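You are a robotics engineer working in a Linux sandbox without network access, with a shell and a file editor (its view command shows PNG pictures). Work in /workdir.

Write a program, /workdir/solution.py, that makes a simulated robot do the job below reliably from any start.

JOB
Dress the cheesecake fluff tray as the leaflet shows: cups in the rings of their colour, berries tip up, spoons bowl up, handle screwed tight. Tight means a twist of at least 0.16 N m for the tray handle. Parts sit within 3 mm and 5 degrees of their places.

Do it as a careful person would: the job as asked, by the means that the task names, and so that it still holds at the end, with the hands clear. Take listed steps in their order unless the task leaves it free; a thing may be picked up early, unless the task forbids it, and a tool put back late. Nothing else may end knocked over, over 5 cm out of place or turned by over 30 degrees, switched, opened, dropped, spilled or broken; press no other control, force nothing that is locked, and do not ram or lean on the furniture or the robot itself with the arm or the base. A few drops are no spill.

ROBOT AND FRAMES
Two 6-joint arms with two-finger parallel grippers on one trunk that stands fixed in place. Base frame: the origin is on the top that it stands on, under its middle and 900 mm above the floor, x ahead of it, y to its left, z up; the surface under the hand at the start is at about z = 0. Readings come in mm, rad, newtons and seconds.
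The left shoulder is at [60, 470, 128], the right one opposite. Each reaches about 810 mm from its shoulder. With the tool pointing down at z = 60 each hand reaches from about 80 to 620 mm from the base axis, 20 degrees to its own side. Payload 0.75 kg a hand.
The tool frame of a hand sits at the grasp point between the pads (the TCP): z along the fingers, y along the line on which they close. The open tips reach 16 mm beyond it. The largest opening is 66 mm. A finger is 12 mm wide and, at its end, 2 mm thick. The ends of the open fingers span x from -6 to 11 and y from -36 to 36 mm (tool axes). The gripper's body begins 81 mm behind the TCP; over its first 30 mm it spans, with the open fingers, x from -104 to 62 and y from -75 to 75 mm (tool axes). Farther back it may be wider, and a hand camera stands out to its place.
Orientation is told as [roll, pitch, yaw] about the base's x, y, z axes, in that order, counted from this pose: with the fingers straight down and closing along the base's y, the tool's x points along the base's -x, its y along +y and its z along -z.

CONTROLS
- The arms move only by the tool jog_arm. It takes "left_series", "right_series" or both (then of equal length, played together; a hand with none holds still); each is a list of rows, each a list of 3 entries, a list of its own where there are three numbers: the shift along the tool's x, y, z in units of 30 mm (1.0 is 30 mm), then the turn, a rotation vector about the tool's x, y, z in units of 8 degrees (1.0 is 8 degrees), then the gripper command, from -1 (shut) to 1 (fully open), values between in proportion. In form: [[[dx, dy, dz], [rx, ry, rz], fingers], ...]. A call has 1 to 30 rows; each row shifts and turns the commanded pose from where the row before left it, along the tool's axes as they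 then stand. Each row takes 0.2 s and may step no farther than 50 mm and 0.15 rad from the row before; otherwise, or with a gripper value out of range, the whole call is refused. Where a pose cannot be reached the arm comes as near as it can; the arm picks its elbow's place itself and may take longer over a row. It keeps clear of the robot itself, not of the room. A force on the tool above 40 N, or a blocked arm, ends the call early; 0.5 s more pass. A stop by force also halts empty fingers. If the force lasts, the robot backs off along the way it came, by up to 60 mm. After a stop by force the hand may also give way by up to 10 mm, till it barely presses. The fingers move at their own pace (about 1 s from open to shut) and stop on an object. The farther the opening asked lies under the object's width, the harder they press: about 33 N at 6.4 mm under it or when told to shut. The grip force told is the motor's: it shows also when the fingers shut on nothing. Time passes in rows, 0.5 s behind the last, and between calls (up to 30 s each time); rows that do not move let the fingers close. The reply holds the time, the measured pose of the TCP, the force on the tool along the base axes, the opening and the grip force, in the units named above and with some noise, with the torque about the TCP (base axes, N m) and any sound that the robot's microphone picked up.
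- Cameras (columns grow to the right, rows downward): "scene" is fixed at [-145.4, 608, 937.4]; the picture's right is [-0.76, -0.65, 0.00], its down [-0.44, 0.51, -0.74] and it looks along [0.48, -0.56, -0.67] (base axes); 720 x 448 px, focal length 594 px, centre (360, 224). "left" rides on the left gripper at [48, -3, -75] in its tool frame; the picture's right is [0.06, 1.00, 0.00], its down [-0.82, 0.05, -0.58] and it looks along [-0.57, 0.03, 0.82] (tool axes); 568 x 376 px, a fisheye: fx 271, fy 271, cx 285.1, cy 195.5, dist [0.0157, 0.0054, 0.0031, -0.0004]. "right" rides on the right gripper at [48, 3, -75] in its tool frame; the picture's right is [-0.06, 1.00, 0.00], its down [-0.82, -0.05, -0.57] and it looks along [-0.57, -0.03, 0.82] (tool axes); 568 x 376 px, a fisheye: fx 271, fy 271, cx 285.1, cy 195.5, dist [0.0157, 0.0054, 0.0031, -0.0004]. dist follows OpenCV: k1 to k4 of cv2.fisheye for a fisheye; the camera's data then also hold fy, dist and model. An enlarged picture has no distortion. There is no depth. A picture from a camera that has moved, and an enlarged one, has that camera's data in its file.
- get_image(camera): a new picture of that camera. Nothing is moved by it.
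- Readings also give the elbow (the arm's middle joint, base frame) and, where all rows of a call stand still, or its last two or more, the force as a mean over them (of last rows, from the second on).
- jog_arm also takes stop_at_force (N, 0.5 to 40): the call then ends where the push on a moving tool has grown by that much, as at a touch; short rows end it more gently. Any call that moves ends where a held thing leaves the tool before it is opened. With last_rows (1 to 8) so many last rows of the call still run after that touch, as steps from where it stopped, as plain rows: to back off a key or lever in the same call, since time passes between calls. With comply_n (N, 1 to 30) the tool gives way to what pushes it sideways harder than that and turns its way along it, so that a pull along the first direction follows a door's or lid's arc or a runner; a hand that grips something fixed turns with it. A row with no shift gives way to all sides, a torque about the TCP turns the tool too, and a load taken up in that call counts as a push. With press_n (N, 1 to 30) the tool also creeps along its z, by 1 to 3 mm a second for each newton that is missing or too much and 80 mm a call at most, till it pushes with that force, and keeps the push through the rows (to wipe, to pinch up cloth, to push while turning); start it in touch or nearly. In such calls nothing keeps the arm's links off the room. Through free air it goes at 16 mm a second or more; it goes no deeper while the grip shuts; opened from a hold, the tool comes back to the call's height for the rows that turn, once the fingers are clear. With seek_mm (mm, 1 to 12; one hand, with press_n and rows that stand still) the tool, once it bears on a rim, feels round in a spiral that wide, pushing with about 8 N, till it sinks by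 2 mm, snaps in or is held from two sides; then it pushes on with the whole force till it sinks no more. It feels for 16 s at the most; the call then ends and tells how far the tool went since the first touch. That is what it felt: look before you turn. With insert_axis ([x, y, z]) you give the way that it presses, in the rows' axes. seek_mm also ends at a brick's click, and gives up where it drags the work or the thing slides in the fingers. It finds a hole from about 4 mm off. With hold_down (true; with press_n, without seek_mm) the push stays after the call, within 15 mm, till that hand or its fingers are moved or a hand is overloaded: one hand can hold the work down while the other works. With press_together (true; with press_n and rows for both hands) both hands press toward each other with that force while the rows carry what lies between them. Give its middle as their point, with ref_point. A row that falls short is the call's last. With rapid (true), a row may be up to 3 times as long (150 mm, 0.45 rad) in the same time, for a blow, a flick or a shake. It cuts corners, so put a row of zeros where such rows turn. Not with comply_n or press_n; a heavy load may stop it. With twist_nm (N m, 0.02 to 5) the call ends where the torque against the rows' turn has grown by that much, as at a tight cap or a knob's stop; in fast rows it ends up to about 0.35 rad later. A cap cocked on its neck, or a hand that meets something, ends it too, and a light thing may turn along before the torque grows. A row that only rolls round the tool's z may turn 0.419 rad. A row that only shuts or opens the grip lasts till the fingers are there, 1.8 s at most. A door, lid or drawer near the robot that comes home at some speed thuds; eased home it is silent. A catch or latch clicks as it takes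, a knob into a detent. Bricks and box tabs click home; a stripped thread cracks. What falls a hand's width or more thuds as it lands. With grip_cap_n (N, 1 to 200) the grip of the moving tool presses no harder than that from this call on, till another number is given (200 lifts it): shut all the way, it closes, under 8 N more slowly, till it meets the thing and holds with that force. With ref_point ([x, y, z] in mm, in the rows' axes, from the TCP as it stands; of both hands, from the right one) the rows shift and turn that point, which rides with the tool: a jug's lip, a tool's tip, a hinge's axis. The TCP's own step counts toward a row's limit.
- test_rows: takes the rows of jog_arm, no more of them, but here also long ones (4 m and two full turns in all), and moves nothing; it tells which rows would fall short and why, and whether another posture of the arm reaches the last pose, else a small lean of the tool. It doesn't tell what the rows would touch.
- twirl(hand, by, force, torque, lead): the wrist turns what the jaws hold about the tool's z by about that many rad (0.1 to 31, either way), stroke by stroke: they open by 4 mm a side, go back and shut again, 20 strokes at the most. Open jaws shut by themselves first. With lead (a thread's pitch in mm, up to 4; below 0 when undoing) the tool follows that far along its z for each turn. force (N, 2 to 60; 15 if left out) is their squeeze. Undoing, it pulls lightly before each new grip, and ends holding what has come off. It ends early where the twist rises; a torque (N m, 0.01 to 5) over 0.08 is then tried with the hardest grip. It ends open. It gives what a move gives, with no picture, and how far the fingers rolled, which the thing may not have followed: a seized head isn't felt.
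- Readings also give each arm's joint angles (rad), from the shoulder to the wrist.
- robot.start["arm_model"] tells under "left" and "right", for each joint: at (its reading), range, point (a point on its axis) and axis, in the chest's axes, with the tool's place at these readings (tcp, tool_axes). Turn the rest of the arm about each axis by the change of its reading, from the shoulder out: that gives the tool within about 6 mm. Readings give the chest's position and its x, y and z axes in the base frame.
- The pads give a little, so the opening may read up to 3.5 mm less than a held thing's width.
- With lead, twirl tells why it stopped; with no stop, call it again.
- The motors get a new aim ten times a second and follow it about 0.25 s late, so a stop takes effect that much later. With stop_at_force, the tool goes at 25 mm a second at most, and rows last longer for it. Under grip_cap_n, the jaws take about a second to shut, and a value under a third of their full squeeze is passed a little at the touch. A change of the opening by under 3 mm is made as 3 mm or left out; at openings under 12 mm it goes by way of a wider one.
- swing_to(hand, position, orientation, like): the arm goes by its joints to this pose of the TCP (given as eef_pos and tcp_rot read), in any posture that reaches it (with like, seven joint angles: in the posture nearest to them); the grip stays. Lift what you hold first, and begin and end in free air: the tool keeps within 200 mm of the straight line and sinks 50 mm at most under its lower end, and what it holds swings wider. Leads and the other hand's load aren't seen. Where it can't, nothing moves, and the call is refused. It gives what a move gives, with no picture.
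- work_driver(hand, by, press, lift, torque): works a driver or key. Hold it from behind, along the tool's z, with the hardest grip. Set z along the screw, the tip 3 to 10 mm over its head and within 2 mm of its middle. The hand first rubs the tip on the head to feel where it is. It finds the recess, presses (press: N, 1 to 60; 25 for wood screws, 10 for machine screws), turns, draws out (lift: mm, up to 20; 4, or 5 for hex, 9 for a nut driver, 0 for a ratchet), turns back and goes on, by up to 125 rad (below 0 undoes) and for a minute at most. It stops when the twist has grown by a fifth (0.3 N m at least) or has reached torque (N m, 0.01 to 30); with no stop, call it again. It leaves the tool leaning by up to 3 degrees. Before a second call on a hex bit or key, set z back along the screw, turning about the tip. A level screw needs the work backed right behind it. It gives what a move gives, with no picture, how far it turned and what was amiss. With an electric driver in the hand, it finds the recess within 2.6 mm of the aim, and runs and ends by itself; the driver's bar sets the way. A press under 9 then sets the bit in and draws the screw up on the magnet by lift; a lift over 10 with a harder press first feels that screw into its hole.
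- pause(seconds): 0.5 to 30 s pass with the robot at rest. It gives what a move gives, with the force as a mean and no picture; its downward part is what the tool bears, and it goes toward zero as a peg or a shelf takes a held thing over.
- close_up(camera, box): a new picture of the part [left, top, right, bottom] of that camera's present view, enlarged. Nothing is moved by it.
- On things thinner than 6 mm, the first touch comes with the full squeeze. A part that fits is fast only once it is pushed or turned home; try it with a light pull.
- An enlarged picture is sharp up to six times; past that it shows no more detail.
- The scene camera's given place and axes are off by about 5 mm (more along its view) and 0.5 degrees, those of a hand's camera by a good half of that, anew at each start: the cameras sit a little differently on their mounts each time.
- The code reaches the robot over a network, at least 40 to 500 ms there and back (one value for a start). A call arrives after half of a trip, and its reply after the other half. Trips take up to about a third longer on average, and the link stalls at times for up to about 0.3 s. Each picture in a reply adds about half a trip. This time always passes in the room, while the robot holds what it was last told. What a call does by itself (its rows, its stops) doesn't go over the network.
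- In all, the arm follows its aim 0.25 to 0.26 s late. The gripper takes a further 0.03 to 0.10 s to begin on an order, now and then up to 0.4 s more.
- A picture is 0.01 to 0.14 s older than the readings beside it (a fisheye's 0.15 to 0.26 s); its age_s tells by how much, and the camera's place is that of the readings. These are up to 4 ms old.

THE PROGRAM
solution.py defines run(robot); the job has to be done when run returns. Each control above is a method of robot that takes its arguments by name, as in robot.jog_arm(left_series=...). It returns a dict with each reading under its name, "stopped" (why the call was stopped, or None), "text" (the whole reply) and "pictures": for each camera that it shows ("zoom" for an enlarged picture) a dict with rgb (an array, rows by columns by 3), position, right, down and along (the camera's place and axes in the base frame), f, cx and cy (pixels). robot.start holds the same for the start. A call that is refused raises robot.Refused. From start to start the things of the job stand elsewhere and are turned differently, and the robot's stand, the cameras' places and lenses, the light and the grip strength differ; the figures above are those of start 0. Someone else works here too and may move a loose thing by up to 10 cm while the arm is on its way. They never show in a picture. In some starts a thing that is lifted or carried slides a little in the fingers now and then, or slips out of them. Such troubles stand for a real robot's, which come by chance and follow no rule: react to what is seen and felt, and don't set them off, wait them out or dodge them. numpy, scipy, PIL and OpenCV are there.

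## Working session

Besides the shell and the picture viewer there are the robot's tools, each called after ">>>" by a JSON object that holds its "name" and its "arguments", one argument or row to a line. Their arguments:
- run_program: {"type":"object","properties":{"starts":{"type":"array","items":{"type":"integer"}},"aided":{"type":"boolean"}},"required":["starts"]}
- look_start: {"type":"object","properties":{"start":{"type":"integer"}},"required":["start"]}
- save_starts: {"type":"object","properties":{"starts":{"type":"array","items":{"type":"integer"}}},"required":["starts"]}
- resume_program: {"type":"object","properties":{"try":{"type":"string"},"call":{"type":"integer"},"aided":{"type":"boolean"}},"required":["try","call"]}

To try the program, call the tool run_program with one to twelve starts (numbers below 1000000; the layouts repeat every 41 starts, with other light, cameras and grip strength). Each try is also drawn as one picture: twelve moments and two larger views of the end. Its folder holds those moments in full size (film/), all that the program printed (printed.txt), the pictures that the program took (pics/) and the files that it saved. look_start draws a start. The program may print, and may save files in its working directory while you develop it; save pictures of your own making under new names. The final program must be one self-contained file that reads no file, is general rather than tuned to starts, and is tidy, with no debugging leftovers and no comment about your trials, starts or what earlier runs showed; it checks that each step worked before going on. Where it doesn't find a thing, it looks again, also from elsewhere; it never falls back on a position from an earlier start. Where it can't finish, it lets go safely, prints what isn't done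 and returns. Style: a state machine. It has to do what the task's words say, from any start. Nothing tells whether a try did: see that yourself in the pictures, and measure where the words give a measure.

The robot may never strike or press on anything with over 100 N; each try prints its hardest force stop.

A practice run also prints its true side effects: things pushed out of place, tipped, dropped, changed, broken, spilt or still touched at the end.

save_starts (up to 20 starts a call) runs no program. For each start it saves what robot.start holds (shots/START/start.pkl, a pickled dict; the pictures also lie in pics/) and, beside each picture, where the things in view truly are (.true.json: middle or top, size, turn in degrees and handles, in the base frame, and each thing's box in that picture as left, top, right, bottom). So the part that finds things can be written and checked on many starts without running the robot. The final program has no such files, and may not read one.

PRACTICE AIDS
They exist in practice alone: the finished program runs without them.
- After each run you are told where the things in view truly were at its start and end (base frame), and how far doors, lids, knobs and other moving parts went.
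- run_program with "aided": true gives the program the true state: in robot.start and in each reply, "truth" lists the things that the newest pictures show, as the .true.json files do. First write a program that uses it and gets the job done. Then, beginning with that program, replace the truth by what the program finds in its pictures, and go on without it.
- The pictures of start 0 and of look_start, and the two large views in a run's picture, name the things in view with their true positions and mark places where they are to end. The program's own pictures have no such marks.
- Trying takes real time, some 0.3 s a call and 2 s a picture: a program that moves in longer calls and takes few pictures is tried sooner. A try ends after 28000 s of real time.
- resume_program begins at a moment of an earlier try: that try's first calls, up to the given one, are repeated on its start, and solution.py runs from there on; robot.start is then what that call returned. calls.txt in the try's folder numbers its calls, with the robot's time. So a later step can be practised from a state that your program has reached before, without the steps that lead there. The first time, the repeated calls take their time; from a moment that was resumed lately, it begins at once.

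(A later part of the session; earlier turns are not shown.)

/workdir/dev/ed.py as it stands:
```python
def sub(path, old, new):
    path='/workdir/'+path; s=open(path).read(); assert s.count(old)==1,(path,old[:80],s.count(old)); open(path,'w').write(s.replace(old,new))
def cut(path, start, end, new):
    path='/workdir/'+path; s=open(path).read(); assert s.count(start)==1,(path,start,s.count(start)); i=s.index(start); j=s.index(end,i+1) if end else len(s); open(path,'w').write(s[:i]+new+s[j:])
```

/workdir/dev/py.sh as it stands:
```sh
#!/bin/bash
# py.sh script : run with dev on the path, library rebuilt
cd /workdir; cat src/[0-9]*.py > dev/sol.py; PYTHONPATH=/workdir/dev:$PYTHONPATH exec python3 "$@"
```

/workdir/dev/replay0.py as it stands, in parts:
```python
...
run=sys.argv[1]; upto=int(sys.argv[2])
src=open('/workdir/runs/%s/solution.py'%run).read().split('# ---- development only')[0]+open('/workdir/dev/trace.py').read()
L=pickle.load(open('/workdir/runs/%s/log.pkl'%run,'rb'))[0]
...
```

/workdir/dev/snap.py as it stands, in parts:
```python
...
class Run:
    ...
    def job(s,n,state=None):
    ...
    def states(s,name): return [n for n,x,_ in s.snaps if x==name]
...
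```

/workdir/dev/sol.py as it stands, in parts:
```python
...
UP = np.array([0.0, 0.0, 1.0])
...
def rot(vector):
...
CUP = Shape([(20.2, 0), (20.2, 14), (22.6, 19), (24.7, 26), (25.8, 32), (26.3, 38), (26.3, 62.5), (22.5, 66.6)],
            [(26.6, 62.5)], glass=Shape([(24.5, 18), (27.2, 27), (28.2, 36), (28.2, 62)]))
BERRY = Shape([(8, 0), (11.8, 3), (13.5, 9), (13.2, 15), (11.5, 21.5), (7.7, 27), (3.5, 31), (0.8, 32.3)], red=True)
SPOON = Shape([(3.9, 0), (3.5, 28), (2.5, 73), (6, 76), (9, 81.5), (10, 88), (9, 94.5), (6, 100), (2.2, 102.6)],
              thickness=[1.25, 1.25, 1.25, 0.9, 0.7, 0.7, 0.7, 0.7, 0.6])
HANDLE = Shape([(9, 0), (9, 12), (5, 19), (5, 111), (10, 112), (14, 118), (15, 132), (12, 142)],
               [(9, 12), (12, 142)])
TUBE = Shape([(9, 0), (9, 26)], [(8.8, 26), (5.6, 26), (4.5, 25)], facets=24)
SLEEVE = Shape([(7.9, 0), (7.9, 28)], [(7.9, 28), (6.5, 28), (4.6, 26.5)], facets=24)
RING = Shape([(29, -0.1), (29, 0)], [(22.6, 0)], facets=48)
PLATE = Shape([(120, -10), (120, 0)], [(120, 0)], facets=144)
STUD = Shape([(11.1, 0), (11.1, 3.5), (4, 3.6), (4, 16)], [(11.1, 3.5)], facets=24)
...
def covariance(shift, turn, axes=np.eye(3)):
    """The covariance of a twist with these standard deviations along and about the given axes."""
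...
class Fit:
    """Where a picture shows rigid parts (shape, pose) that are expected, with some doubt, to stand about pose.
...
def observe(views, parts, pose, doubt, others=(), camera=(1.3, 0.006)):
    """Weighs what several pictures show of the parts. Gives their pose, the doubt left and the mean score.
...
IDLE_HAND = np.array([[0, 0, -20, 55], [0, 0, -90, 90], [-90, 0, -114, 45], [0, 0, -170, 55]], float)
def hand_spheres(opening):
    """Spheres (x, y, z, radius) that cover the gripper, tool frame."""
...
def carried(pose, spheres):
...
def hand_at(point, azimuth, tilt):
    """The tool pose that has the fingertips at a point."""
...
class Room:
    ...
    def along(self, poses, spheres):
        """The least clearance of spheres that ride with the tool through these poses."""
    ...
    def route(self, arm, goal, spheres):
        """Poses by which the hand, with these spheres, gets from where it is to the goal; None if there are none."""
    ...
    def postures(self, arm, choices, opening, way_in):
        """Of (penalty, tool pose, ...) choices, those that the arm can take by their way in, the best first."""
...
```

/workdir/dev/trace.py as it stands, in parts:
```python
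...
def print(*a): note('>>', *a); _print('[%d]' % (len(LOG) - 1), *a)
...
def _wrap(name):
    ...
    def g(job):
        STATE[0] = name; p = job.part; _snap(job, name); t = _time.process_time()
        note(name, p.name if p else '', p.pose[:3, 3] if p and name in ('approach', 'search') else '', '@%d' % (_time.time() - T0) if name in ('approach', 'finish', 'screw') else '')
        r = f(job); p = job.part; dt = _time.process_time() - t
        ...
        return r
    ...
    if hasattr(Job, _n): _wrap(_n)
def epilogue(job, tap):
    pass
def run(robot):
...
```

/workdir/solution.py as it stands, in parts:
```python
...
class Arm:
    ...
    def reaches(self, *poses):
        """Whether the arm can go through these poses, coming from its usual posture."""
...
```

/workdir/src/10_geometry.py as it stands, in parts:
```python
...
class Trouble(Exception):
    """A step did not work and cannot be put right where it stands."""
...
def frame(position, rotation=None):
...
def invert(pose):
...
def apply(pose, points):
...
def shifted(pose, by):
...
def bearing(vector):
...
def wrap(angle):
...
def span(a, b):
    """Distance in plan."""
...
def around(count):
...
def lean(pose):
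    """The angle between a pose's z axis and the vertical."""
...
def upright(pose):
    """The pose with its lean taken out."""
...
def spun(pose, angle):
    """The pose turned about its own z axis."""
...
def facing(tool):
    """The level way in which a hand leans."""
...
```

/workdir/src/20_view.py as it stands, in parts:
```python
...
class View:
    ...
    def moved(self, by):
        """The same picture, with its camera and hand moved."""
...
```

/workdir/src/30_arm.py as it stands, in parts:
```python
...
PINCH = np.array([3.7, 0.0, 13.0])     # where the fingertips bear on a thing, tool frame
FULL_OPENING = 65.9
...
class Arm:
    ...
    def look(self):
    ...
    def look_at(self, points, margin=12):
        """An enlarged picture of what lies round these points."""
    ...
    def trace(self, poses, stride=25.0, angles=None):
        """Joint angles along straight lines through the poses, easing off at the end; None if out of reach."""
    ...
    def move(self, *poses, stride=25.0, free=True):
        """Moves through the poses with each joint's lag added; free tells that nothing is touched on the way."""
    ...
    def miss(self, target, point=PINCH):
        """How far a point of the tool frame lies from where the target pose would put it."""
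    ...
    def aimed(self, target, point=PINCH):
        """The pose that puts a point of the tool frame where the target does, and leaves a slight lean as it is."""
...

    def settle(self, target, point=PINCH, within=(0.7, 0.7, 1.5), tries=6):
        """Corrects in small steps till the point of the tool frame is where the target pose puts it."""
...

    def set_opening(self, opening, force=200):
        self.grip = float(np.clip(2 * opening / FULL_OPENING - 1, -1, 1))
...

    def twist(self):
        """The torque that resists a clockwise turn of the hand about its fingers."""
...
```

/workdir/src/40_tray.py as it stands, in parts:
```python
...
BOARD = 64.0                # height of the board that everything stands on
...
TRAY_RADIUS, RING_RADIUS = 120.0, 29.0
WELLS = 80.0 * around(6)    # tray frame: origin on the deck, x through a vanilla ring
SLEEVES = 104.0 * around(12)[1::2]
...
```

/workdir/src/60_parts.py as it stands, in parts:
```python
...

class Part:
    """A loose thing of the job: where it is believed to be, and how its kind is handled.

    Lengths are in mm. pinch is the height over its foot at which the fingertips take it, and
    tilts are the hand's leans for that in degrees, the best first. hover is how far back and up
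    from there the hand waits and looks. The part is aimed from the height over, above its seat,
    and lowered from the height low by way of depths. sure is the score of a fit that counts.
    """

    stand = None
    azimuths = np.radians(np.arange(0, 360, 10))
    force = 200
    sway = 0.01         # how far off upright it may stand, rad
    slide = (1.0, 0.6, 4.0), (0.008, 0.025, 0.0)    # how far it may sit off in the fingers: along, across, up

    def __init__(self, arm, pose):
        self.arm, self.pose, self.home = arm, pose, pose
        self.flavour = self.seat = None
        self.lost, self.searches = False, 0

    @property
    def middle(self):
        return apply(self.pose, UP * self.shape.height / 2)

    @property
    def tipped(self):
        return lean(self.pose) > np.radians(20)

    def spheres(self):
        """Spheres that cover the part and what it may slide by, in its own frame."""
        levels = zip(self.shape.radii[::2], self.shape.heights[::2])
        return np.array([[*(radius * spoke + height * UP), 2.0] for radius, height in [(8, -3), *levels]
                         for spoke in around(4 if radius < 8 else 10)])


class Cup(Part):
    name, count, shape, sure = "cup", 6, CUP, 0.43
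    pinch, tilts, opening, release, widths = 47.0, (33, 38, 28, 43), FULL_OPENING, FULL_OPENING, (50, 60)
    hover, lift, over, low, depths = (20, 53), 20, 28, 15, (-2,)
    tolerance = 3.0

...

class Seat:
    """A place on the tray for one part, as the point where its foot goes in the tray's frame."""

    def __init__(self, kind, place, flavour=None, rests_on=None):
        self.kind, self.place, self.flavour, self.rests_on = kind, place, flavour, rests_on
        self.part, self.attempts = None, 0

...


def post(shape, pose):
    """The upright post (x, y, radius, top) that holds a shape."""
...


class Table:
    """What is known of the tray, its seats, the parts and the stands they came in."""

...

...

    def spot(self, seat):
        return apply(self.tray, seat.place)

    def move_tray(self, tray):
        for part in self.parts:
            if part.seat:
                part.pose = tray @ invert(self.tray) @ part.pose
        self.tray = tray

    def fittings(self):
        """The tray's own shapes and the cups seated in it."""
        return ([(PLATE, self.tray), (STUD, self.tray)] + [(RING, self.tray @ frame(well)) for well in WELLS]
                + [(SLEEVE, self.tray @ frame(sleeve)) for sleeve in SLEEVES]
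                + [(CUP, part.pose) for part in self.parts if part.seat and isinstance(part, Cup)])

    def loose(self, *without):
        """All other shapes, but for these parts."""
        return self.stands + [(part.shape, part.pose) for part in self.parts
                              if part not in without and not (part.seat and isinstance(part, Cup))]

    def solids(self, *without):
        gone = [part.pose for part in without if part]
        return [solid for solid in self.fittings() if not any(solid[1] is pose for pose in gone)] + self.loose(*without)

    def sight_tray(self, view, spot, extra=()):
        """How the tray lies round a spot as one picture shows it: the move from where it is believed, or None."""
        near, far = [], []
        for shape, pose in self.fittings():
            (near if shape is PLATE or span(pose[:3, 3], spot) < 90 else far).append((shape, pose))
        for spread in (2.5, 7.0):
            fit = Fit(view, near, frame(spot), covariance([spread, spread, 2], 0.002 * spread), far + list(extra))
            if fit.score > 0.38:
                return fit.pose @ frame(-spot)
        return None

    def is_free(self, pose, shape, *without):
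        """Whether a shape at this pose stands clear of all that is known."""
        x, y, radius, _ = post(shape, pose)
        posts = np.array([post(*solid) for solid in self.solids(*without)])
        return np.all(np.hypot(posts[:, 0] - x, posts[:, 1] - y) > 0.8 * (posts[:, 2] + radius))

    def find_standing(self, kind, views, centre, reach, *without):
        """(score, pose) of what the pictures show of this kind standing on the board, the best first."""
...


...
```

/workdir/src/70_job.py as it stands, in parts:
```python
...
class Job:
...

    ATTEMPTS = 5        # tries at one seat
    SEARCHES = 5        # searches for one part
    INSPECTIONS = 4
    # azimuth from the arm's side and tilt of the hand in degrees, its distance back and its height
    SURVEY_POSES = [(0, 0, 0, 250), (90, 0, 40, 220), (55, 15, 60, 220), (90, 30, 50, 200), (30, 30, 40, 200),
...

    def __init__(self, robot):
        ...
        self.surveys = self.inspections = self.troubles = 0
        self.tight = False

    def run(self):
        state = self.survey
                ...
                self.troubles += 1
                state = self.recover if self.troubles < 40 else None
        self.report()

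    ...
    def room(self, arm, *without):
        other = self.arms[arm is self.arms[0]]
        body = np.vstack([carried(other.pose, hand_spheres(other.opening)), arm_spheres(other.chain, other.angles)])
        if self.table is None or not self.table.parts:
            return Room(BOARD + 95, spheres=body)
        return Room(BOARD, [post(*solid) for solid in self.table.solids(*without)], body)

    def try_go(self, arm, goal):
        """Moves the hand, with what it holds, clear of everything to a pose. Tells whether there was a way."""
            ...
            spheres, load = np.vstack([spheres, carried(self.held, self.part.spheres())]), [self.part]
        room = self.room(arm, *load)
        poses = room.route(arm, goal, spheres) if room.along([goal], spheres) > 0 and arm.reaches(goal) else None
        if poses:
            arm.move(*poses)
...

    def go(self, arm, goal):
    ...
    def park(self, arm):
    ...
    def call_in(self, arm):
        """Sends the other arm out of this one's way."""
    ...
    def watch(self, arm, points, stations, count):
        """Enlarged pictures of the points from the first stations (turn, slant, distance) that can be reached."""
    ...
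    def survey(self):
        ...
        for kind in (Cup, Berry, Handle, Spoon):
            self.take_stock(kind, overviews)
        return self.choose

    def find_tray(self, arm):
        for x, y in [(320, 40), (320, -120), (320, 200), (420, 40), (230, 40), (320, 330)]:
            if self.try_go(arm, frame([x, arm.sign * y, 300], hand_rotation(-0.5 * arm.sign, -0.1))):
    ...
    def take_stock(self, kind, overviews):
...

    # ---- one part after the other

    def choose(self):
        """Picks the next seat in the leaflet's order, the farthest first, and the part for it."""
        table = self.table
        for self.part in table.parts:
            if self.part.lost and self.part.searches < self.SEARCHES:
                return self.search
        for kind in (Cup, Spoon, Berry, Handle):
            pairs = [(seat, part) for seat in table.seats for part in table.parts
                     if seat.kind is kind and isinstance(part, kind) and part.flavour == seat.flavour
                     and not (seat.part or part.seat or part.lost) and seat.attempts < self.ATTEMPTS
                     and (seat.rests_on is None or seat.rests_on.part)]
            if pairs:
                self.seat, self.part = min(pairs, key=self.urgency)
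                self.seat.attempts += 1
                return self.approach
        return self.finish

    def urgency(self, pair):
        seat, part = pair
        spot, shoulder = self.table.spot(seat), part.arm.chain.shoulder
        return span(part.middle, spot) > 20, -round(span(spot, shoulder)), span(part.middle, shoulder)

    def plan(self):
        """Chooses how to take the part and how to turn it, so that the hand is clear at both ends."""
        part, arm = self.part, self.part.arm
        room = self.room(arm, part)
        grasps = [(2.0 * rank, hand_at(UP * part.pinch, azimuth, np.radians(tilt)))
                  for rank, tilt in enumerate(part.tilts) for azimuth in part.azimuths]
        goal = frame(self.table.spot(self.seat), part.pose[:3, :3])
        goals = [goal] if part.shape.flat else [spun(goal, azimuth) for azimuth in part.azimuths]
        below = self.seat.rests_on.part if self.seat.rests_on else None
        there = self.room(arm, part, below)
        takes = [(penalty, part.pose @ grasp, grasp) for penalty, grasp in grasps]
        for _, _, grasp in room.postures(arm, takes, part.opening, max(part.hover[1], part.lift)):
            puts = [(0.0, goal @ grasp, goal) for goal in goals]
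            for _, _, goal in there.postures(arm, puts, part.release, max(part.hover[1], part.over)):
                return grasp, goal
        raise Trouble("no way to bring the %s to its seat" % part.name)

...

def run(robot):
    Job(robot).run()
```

```bash
cd /workdir && cat > /tmp/e.py <<'EOF'
from ed import *
cut('src/60_parts.py','class Part:','class Seat:','''class Part:
    """A loose thing of the job: where it is believed to be, and how its kind is handled.

    Lengths are in mm. pinch is the height over its foot at which the fingertips take it, and
    tilts are the hand's leans for that in degrees, the best first. hover is how far back and up
    from there the hand waits and looks. The part is aimed from the heights over and low above its
    seat, trued up at the height near and let go at depth. sure is the score of a fit that counts.
    """

    stand = None        # the shape that it comes standing in
    azimuths = np.radians(np.arange(0, 360, 10))
    force = 200
    probe = 1.5         # how far to one side it is tried when it does not go in
    slide = (1.0, 0.6, 4.0), (0.008, 0.025, 0.0)    # how far it may sit off in the fingers: along, across, up

    def __init__(self, arm, pose):
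        self.arm, self.pose, self.home = arm, pose, pose
        self.flavour = self.seat = None
        self.lost, self.searches, self.attempts = False, 0, 0

    @property
    def middle(self):
        return apply(self.pose, UP * self.shape.height / 2)

    @property
    def tipped(self):
        return lean(self.pose) > np.radians(25)

    def spheres(self):
        """Spheres that cover the part and what it may slide by, in its own frame."""
        levels = zip(self.shape.radii[::2], self.shape.heights[::2])
        return np.array([[*(radius * spoke + height * UP), 2.0] for radius, height in [(8, -3), *levels]
                         for spoke in around(4 if radius < 8 else 10)])

    def hover_over(self, tool):
        back, up = self.hover
        return shifted(tool, UP * up - back * facing(tool))

    def way_in(self, tool):
        """The poses by which the open hand comes down to a pose round the part."""
        return [self.hover_over(tool), shifted(tool, UP * 0.7 * self.hover[1]), tool]


class Cup(Part):
    name, count, shape, sure = "cup", 6, CUP, 0.43
    pinch, tilts, opening, release, widths = 47.0, (33, 38, 28, 43), FULL_OPENING, FULL_OPENING, (50, 60)
    hover, lift, over, low, near, depth = (20, 53), 20, 28, 14, 3.5, -1.5
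    tolerance = 4.0


class Spoon(Part):
    name, count, shape, sure = "spoon", 6, SPOON, 0.36
    pinch, tilts, opening, release, widths = 63.0, (48, 53, 43, 57), 30.0, 30.0, (0.3, 9)
    hover, lift, over, low, near, depth = (35, 20), 42, 46, 33, 5.0, -3.0
    stand, azimuths, probe, tolerance = TUBE, np.radians([90, 270]), 2.0, 2.4
    slide = (0.5, 0.6, 4.0), (0.008, 0.008, 0.0)


class Berry(Part):
    name, count, shape, sure = "berry", 6, BERRY, 0.55
    pinch, tilts, opening, release, widths = 14.5, (38, 44, 32, 50), 42.0, 37.0, (20, 34)
    hover, lift, over, low, near, depth = (4, 48), 20, 26, 10, 3.0, 0.0
    force, probe, tolerance = 6.3, 0.0, 2.0
    slide = (0.5, 0.6, 4.0), (0.005, 0.005, 0.0)


class Handle(Part):
    name, count, shape, sure = "handle", 1, HANDLE, 0.45
    pinch, tilts, opening, release, widths = 124.0, (26, 30, 22, 34), 44.0, 42.0, (24, 33)
    hover, lift, over, low, near, depth = (15, 50), 30, 24, 13, 3.0, -1.0
    tolerance = 4.0
    slide = (1.0, 0.6, 4.0), (0.008, 0.012, 0.0)


''')
cut('src/60_parts.py','def post(shape','class Table','''def posts(shape, pose):
    """Upright posts (x, y, radius, top) that hold a shape: one while it stands, a row of them while it lies."""
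    points = apply(pose, np.vstack([part.mesh.reshape(-1, 3) for part in (shape, shape.glass) if part]))
    pieces = 1 + int(shape.height * np.sin(lean(pose)) / max(12, shape.radius))
    found = []
    for piece in np.array_split(points[np.argsort(points @ pose[:3, 2])], pieces):
        centre = (piece.min(0) + piece.max(0))[:2] / 2
        found.append([*centre, np.linalg.norm(piece[:, :2] - centre, axis=1).max(), piece[:, 2].max()])
    return found


''')
cut('src/60_parts.py','    def spot(self, seat):','    def find_standing','''    def spot(self, seat):
        return apply(self.tray, seat.place)

    def on_tray(self, point):
        return span(point, self.tray[:3, 3]) < TRAY_RADIUS

    def seated(self, part, seat):
        """The pose that a part should have in a seat; a spoon's blade lies along the line of the vanilla rings."""
        pose = upright(frame(self.spot(seat), part.pose[:3, :3]))
        if not part.shape.flat:
            return pose
        ring = next(self.spot(ring) for ring in self.seats if ring.flavour == "vanilla")
        return spun(pose, wrap(2 * (bearing(ring - self.tray[:3, 3]) - bearing(pose[:3, 1]))) / 2)

    def move_tray(self, tray):
        for part in self.parts:
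            if part.seat:
                part.pose = tray @ invert(self.tray) @ part.pose
        self.tray = tray

    def fittings(self, *without):
        """The tray's own shapes and the cups seated in it."""
        return ([(PLATE, self.tray), (STUD, self.tray)] + [(RING, self.tray @ frame(well)) for well in WELLS]
                + [(SLEEVE, self.tray @ frame(sleeve)) for sleeve in SLEEVES]
                + [(CUP, part.pose) for part in self.parts if part.seat and part.shape is CUP and part not in without])

    def loose(self, *without):
        """All other shapes, but for these parts."""
        return self.stands + [(part.shape, part.pose) for part in self.parts
                              if part not in without and not (part.seat and part.shape is CUP)]

    def solids(self, *without):
        return self.fittings(*without) + self.loose(*without)

    def posts(self, *without):
        return np.vstack([posts(*solid) for solid in self.solids(*without)])

    def sight_tray(self, view, spot, extra=(), reach=110):
        """How the tray lies round a spot as one picture shows it: the move from where it is believed, or None."""
        near, far = [], []
        for shape, pose in self.fittings():
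            (near if shape is PLATE or span(pose[:3, 3], spot) < reach else far).append((shape, pose))
        for spread in (2.0, 7.0):
            fit = Fit(view, near, frame(spot), covariance([spread, spread, 1.5], 0.0025 * spread), far + list(extra))
            if fit.score > 0.38:
                return fit.pose @ frame(-spot)
        return None

    def is_free(self, pose, shape, *without):
        """Whether a shape at this pose stands clear of all that is known."""
        own, others = np.array(posts(shape, pose)), self.posts(*without)
        others = others[others[:, 3] > apply(pose, shape.mesh.reshape(-1, 3))[:, 2].min() + 2]
        return np.all(cdist(own[:, :2], others[:, :2]) > 0.8 * (own[:, 2:3] + others[:, 2]))

''')
sub('src/70_job.py','[post(*solid) for solid in self.table.solids(*without)], body)','self.table.posts(*without), body)')
sub('src/70_job.py','carried(other.pose, hand_spheres(other.opening))','carried(other.pose, IDLE_HAND)')
sub('src/70_job.py','''        room = self.room(arm, *load)
        poses = room.route(arm, goal, spheres) if room.along([goal], spheres) > 0 and arm.reaches(goal) else None
''','''        poses = self.room(arm, *load).route(arm, goal, spheres)
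''')
cut('src/70_job.py','    ATTEMPTS = 5','    # azimuth from','''    SURVEYS = 3
    ATTEMPTS = 8        # tries with one part
    SEARCHES = 6        # searches for one part
    INSPECTIONS = 8
    TROUBLES = 60
''')
sub('src/70_job.py','''        self.tight = False

    def run''','''        self.inspected = self.tight = False

    def run''')
sub('src/70_job.py','self.troubles < 40','self.troubles < self.TROUBLES')
sub('src/70_job.py','''            self.take_stock(kind, overviews)
        return self.choose
''','''            self.take_stock(kind, overviews)
        if len(table.parts) < len(table.seats) and self.surveys < self.SURVEYS:
            return self.survey
        return self.choose
''')
cut('src/70_job.py','    # ---- one part after the other','def run(robot)','''    # ---- one part after the other

    def choose(self):
        """Picks the next seat in the leaflet's order, the farthest first, and the part for it."""
        table = self.table
        for self.part in table.parts:
            if self.part.lost and self.part.searches < self.SEARCHES:
                return self.search
        for kind in (Cup, Spoon, Berry, Handle):
            if kind is Handle and not self.inspected and self.inspections < self.INSPECTIONS:
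                return self.inspect
            pairs = [(seat, part) for seat in table.seats for part in table.parts
                     if seat.kind is kind and isinstance(part, kind) and part.flavour == seat.flavour
                     and not (seat.part or part.seat or part.lost) and part.attempts < self.ATTEMPTS
                     and (seat.rests_on is None or seat.rests_on.part)]
            if pairs:
                self.seat, self.part = min(pairs, key=self.urgency)
                self.part.attempts += 1
                return self.approach
        self.seat, self.part = table.seats[-1], table.seats[-1].part
        if self.part and not self.tight and self.part.attempts < self.ATTEMPTS:
            self.part.attempts += 1
            return self.screw
        return self.finish

    def urgency(self, pair):
        """Parts that lie on the tray come first and go to the nearest seat; then the farthest seat is served."""
        seat, part = pair
        spot, shoulder = self.table.spot(seat), part.arm.chain.shoulder
        if self.table.on_tray(part.middle):
            return part.attempts > 4, 0, span(part.middle, spot), 0
        return part.attempts > 4, 1 + part.attempts, -round(span(spot, shoulder)), span(part.middle, shoulder)

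    def plans(self):
        """Ways to take the part and to set it down, so that the hand is clear at both ends; the best first."""
        part, arm = self.part, self.part.arm
        grasps = [(2.0 * rank, hand_at(UP * part.pinch, azimuth, np.radians(tilt)))
                  for rank, tilt in enumerate(part.tilts) for azimuth in part.azimuths]
        takes = [(penalty, part.pose @ grasp, grasp) for penalty, grasp in grasps]
        for _, _, grasp in islice(self.room(arm, part).postures(arm, takes, part.opening, part.way_in), 25):
            goal = self.goal_for(grasp)
            if goal is not None:
                yield grasp, goal

    def goal_for(self, grasp):
        """The part's pose in its seat that suits the hand best, or None."""
        part, arm = self.part, self.part.arm
        goal = self.table.seated(part, self.seat)
        goals = [goal] if part.shape.flat else [spun(goal, azimuth) for azimuth in part.azimuths]
        room = self.room(arm, part, self.seat.rests_on and self.seat.rests_on.part)
        puts = room.postures(arm, [(0.0, goal @ grasp, goal) for goal in goals], part.release,
                             lambda tool: [shifted(tool, UP * part.over)] + part.way_in(tool))
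        return next((goal for _, _, goal in puts), None)

    def picture_of(self, pose, *points):
        """A picture from the working hand of the part at this pose, and of more points."""
        if isinstance(self.part, Cup):
            return self.part.arm.look()
        return self.part.arm.look_at(np.vstack([apply(pose, self.part.shape.mesh.reshape(-1, 3)), *points]), 40)

    def approach(self):
        """Brings the open hand near the part and sees exactly where it stands."""
        part, arm = self.part, self.part.arm
        self.call_in(arm)
        if abs(arm.opening - part.opening) > 2:
            arm.set_opening(part.opening)
        for self.grasp, self.goal in islice(self.plans(), 4):
            if self.try_go(arm, part.hover_over(part.pose @ self.grasp)):
                break
        else:
            raise Trouble("no way to bring the %s to its seat" % part.name)
        pose = self.sight_part()
        if pose is None:
            print("The %s is not where it was." % part.name)
            part.lost = True
            return self.choose
        part.pose = pose
        return self.grip

    def sight_part(self):
        """The part's pose as a picture from the hand that hovers over it shows it, or None."""
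        part, table, pose = self.part, self.table, self.part.pose
        view = self.picture_of(pose, part.middle + 35 * around(4))
        others, doubt = table.solids(part), covariance([2.5, 2.5, 1.3], [0.01, 0.01, 0])
        if table.on_tray(part.middle):
            seen = table.sight_tray(view, pose[:3, 3], table.loose())
            if seen is None:
                raise Trouble("the tray is not where it was")
            pose, doubt = seen @ pose, covariance([2.0, 2.0, 0.5], [0.01, 0.01, 0])
            if part.stand and not part.tipped:
                return upright(pose)
        stands = [(shape, pose) for shape, place in table.stands if span(place[:3, 3], pose[:3, 3]) < 6]
        if stands:
            others = [solid for solid in others if span(solid[1][:3, 3], pose[:3, 3]) > 6]
        fit = Fit(view, [(part.shape, pose)] + stands, pose, doubt, others)
        if fit.score < part.sure:
            return None
        return upright(fit.pose) if lean(fit.pose) < np.radians(4) else fit.pose

    def grip(self):
        """Takes the part and lifts it."""
        part, arm = self.part, self.part.arm
        grasp = part.pose @ self.grasp
        arm.move(*part.way_in(grasp)[1:], stride=12)
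        arm.settle(grasp, within=(0.7, 0.7, 1.2))
        arm.set_opening(0, part.force)
        held = invert(arm.pose) @ part.pose
        self.held = shifted(held, [0, -apply(held, UP * part.pinch)[1], 0])
        self.check_hold()
        arm.move(arm.aimed(shifted(grasp, UP * part.lift)), stride=10)
        return self.carry

    def holds(self):
        return self.held is not None and self.part.widths[0] < self.part.arm.opening < self.part.widths[1]

    def check_hold(self):
        if not self.holds():
            raise Trouble("the fingers do not hold the %s" % self.part.name)

    def carry(self):
        """Brings the part over its seat and aims it there, from high and again from low."""
        part, arm = self.part, self.part.arm
        self.check_hold()
        self.go(arm, shifted(self.goal, UP * part.over) @ invert(self.held))
        self.aim()
        self.hold_at(part.low, (1.2, 1.2, 3.0))
        self.aim()
        return self.lower

    def aim(self):
        """Sees in one picture how the part sits in the fingers and where its seat lies."""
        part, arm, table = self.part, self.part.arm, self.table
        self.check_hold()
        spot = table.spot(self.seat)
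        view = self.picture_of(arm.pose @ self.held, spot + 35 * around(4))
        pose, pinch = view.hand @ self.held, frame(apply(view.hand, PINCH))
        axes = rot(UP * bearing(facing(view.hand)))
        for growth in (1.0, 2.5):
            fit = Fit(view, [(part.shape, pose)], pinch, covariance(*part.slide, axes) * growth ** 2, table.solids(part))
            if fit.score > part.sure:
                break
        else:
            raise Trouble("the %s is not in the fingers as it was taken" % part.name)
        pose = fit.pose @ invert(pinch) @ pose
        self.held = invert(view.hand) @ pose
        seen = table.sight_tray(view, spot, table.loose(part) + [(part.shape, pose)])
        if seen is None:
            raise Trouble("the tray is not where it was")
        aside = part.probe * (0, 0, 1, -1, 2, -2)[self.seat.blocked % 6] * facing(view.hand)
        self.goal = frame(apply(seen, spot) + aside, self.goal[:3, :3])

    def hold_at(self, height, within):
        """Brings the part's foot to rest at a height over its goal."""
        arm, foot = self.part.arm, self.held[:3, 3]
        target = shifted(self.goal, UP * height) @ invert(self.held)
        if np.linalg.norm(arm.miss(target, foot) / within) > 1:
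            arm.move(arm.aimed(target, foot), stride=12)
            arm.settle(target, foot, within)

    def sink_to(self, height):
        """Lowers the part slowly toward a height over its goal. Tells how far above that it stays."""
        arm, foot = self.part.arm, self.held[:3, 3]
        target = shifted(self.goal, UP * height) @ invert(self.held)
        arm.move(arm.aimed(target, foot), stride=4.5, free=False)
        return arm.miss(target, foot)[2]

    def lower(self):
        """Lowers the part into its seat, and makes sure that it goes all the way."""
        part, arm = self.part, self.part.arm
        self.hold_at(part.low, (0.6, 0.6, 2.5))
        for height in np.linspace(part.low, part.near, 2 + int(part.low / 20))[1:]:
            if self.sink_to(height) > 3.5:
                self.seat.blocked += 1
                raise Trouble("the %s does not go into its seat" % part.name)
        put = shifted(self.goal, UP * part.near) @ invert(self.held)
        arm.settle(put, self.held[:3, 3], (0.7, 0.7, 2.5), tries=3, free=False)
        for step in range(4 if part.stand else 1):
            if self.sink_to(part.depth - 3 * step) > 1.6:
                break
        if part.stand:
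            arm.move(shifted(arm.pose, -UP * 0.3), free=False)
        return self.release

    def release(self):
        part, arm = self.part, self.part.arm
        self.check_hold()
        arm.set_opening(part.release)
        part.pose, self.held = self.table.seated(part, self.seat), None
        self.inspected = False
        self.withdraw()
        return self.check

    def withdraw(self):
        self.part.arm.move(*self.part.way_in(self.part.arm.pose)[1::-1], stride=12)

    def check(self):
        """Looks whether the part sits as it should; if not it is taken up again."""
        part, seat, table = self.part, self.seat, self.table
        view = self.picture_of(part.pose, table.spot(seat) + 35 * around(4))
        seen = table.sight_tray(view, table.spot(seat), table.loose())
        if self.sits_well(part, seat, [view if seen is None else view.moved(invert(seen))]):
            part.seat, seat.part = seat, part
        return self.choose

    def sits_well(self, part, seat, views):
        """Whether pictures in the tray's frame show a part in its seat. If not, notes where it is."""
        place = self.table.seated(part, seat)
        if part.shape.flat:
            doubt = covariance([1.5, 0.3, 0.3], [0.004, 0.08, 0.0], place[:3, :3])
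        else:
            doubt = covariance([2.0, 2.0, 0.5], [0.015, 0.015, 0.0])
        if isinstance(part, Handle):
            doubt = covariance([0.5, 0.5, 4.0], [0.03, 0.03, 0.0])
        pose, _, score = observe(views, [(part.shape, place)], place, doubt, self.table.solids(part), (0.3, 0.001))
        middle = UP * part.shape.height / 2
        offset = span(apply(pose, middle), apply(place, middle))
        if score > part.sure and offset < part.tolerance and lean(pose) < np.radians(3.5):
            return True
        print("The %s does not sit right: %.1f mm and %.1f degrees off." % (seat, offset, np.degrees(lean(pose))))
        part.pose, part.lost = place if part.stand else pose, score < part.sure
        return False

    def inspect(self):
        """Looks the whole tray over from above, and frees the seats whose parts do not sit right."""
        table, arm = self.table, self.arms[0]
        self.inspections, self.inspected = self.inspections + 1, True
        self.call_in(arm)
        centre, views = table.tray[:3, 3], []
        stations = [(0, 5, 200), (60, 20, 210), (-50, 20, 210), (0, 5, 250), (60, 20, 260), (-50, 20, 260), (0, 25, 280)]
        for view in self.watch(arm, centre + 60 * UP + 125 * around(8), stations, 3):
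            seen = table.sight_tray(view, centre, table.loose())
            if seen is not None:
                views.append(view.moved(invert(seen)))
        if not views:
            raise Trouble("the tray is not where it was")
        for seat in table.seats:
            if seat.part and seat.kind in (Spoon, Berry) and not self.sits_well(seat.part, seat, views):
                seat.part.seat = seat.part = None
        return self.choose

    # ---- the handle

    def screw(self):
        """Turns the handle down with a light grip, stroke by stroke, then tightens it with a firm one."""
        part, arm = self.part, self.part.arm
        self.call_in(arm)
        azimuth, tilt = bearing(part.pose[:3, 3] - arm.chain.shoulder), np.radians(part.tilts[0])
        self.go(arm, part.hover_over(hand_at(apply(part.pose, UP * part.pinch), azimuth, tilt)))
        view = self.picture_of(part.pose, part.pose[:3, 3] + 35 * around(4))
        seen = self.table.sight_tray(view, part.pose[:3, 3], self.table.loose())
        if seen is None:
            raise Trouble("the tray is not where it was")
        knob = apply(seen, part.pose[:3, 3]) + UP * (part.pinch - 2)

        def cone(*angles):
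            return [hand_at(knob, azimuth + np.radians(angle), tilt) for angle in angles]

        arm.move(*part.way_in(*cone(0))[1:], stride=12)
        angle = 0
        for stroke in range(18):
            arm.move(*cone(*np.arange(angle, 55, 10), 55))
            arm.settle(*cone(55), within=(0.7, 0.7, 2.0), tries=3)
            angle = -55
            arm.set_opening(0, 8 if stroke < 11 else 200)
            if not part.widths[0] < arm.opening < part.widths[1]:
                raise Trouble("the fingers did not close on the handle")
            if stroke < 11:
                arm.move(*cone(*np.arange(50, -56, -5)), free=False)
            else:
                for angle in range(45, -56, -10):
                    arm.move(*cone(angle + 5, angle), free=False)
                    self.tight = arm.twist() > 0.26
                    if self.tight:
                        break
            arm.set_opening(part.release)
            if self.tight:
                break
        part.pose, self.inspected = shifted(part.pose, UP * (Table.BOSS - Table.THREAD)), False
        self.withdraw()
        return self.choose

    # ---- when something goes wrong

    def search(self):
        """Looks for a part that is not where it was."""
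        part, arm = self.part, self.part.arm
        part.searches += 1
        self.call_in(arm)
        centre = np.array([*part.middle[:2], BOARD])
        views = self.watch(arm, centre + 130 * around(4), [(0, 5, 300), (40, 15, 300), (-40, 15, 300), (0, 25, 320)], 3)
        found = self.table.find_standing(type(part), views, centre, (135, 135), part)
        if found and found[0][0] > part.sure:
            part.pose, part.lost = found[0][1], False
        else:
            part.searches = self.SEARCHES
        return self.choose

    def recover(self):
        """Backs away from whatever went wrong, and tries again."""
        if self.table is None:
            return self.survey if self.surveys < self.SURVEYS else None
        part, arm = self.part, self.part.arm
        if self.holds() and part.attempts < self.ATTEMPTS:
            part.attempts += 1
            arm.move(shifted(arm.pose, UP * 12), stride=10, free=False)
            return self.carry
        if self.held is not None:
            part.pose, part.lost, self.held = arm.pose @ self.held, True, None
        if arm.opening < part.release - 2:
            arm.set_opening(part.release)
            self.withdraw()
        return self.choose

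    def finish(self):
        for arm in self.arms:
            self.park(arm)

    def report(self):
        seats = self.table.seats if self.table else []
        undone = [str(seat) for seat in seats if not seat.part] + ["tightening the handle"] * (not self.tight)
        print("Not done: %s." % ", ".join(undone if seats else ["anything"]) if undone else "The tray is dressed.")


''')
sub('src/60_parts.py','self.part, self.attempts = None, 0','self.part, self.blocked = None, 0')
cut('src/30_arm.py','    def settle','    def set_opening','''    def settle(self, target, point=PINCH, within=(0.7, 0.7, 1.5), tries=6, free=True):
        """Corrects in small steps till the point of the tool frame is where the target pose puts it."""
        for attempt in range(tries):
            if np.linalg.norm(self.miss(target, point) / within) < 1 + 0.12 * attempt:
                break
            self.move(self.aimed(target, point), free=free)

''')
sub('dev/trace.py',"p.name if p else '',","p.name if p and name == 'approach' else '',")
sub('dev/trace.py',"def epilogue(job, tap):\n    pass",'''def epilogue(job, tap):
    pass''')
EOF
PYTHONPATH=dev python3 /tmp/e.py && bash dev/build.sh dev/trace.py && cat > /tmp/a.py <<'EOF'
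from snap import *
r=Run('021')
for n in [55,86,174,302,361,403,538]:
    j=r.job(n,'approach'); p=j.part; arm=p.arm
    t=time.time(); 
    for j.grasp,j.goal in j.plans():
        t1=time.time(); g=p.hover_over(p.pose@j.grasp); w=j.room(arm).route(arm,g,hand_spheres(p.opening))
        f=lambda T:np.degrees([bearing(facing(T)),np.arccos(-T[2,2])])
        print(n,p.name,f(p.pose@j.grasp),f(j.goal@j.grasp),w and len(w),'%.2f %.2f'%(t1-t,time.time()-t1)); break
for n in r.states('carry'):
    j=r.job(n,'carry'); p=j.part; arm=p.arm; t=time.time()
    w=j.room(arm,p).route(arm,shifted(j.goal,UP*p.over)@invert(j.held),np.vstack([hand_spheres(arm.opening),carried(j.held,p.spheres())]))
    print(n,p.name,w and [apply(x,j.held[:3,3]).round().tolist() for x in w],'%.2f'%(time.time()-t))
EOF
dev/py.sh /tmp/a.py
```

```text
55 cup [-60.  33.] [-70.  33.] 1 0.26 0.05
86 cup [-50.  33.] [-70.  33.] 1 0.27 0.06
302 berry [110.  38.] [90. 38.] 2 0.11 0.20
361 berry [40. 38.] [30. 38.] 3 0.18 0.26
403 berry [10. 38.] [50. 38.] 1 0.18 0.05
538 handle [40. 26.] [60. 26.] 1 0.18 0.04
64 cup [[265.0, 171.0, 137.0], [323.0, -93.0, 113.0], [323.0, -93.0, 101.0]] 0.42
77 cup [[372.0, 287.0, 151.0], [377.0, -29.0, 141.0], [393.0, -54.0, 101.0]] 0.53
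133 cup [[432.0, 202.0, 93.0], [376.0, 50.0, 141.0], [394.0, 26.0, 101.0]] 0.31
148 cup [[336.0, 203.0, 95.0], [243.0, 55.0, 141.0], [256.0, 28.0, 101.0]] 0.36
165 cup [[433.0, 306.0, 95.0], [325.0, 67.0, 101.0]] 0.32
181 spoon [[400.0, -379.0, 146.0], [378.0, 76.0, 169.0], [378.0, 76.0, 129.0]] 0.31
196 spoon [[400.0, -347.0, 146.0], [274.0, 78.0, 169.0], [274.0, 78.0, 129.0]] 0.35
212 spoon [[430.0, -300.0, 196.0], [428.0, -15.0, 169.0], [428.0, -15.0, 129.0]] 0.37
231 spoon [[428.0, -15.0, 129.0]] 0.02
248 spoon [[405.0, -282.0, 117.0], [210.0, -40.0, 140.0], [220.0, -12.0, 128.0]] 0.30
264 spoon [[220.0, -12.0, 128.0]] 0.02
278 spoon [[406.0, -251.0, 107.0], [375.0, -104.0, 128.0]] 0.21
293 spoon [[256.0, -128.0, 128.0], [271.0, -102.0, 128.0]] 0.30
309 berry [[313.0, -319.0, 111.0], [312.0, 40.0, 200.0], [325.0, 67.0, 160.0]] 0.30
409 berry [[275.0, -213.0, 111.0], [210.0, -110.0, 163.0], [245.0, -0.0, 214.0], [256.0, 28.0, 159.0]] 0.55
432 berry None 0.01
447 berry None 0.01
462 berry None 0.01
525 berry [[370.0, -191.0, 126.0], [429.0, -138.0, 163.0], [393.0, -54.0, 200.0], [393.0, -54.0, 160.0]] 0.56
548 handle [[289.0, -74.0, 230.0], [324.0, -13.0, 115.0]] 0.75
```

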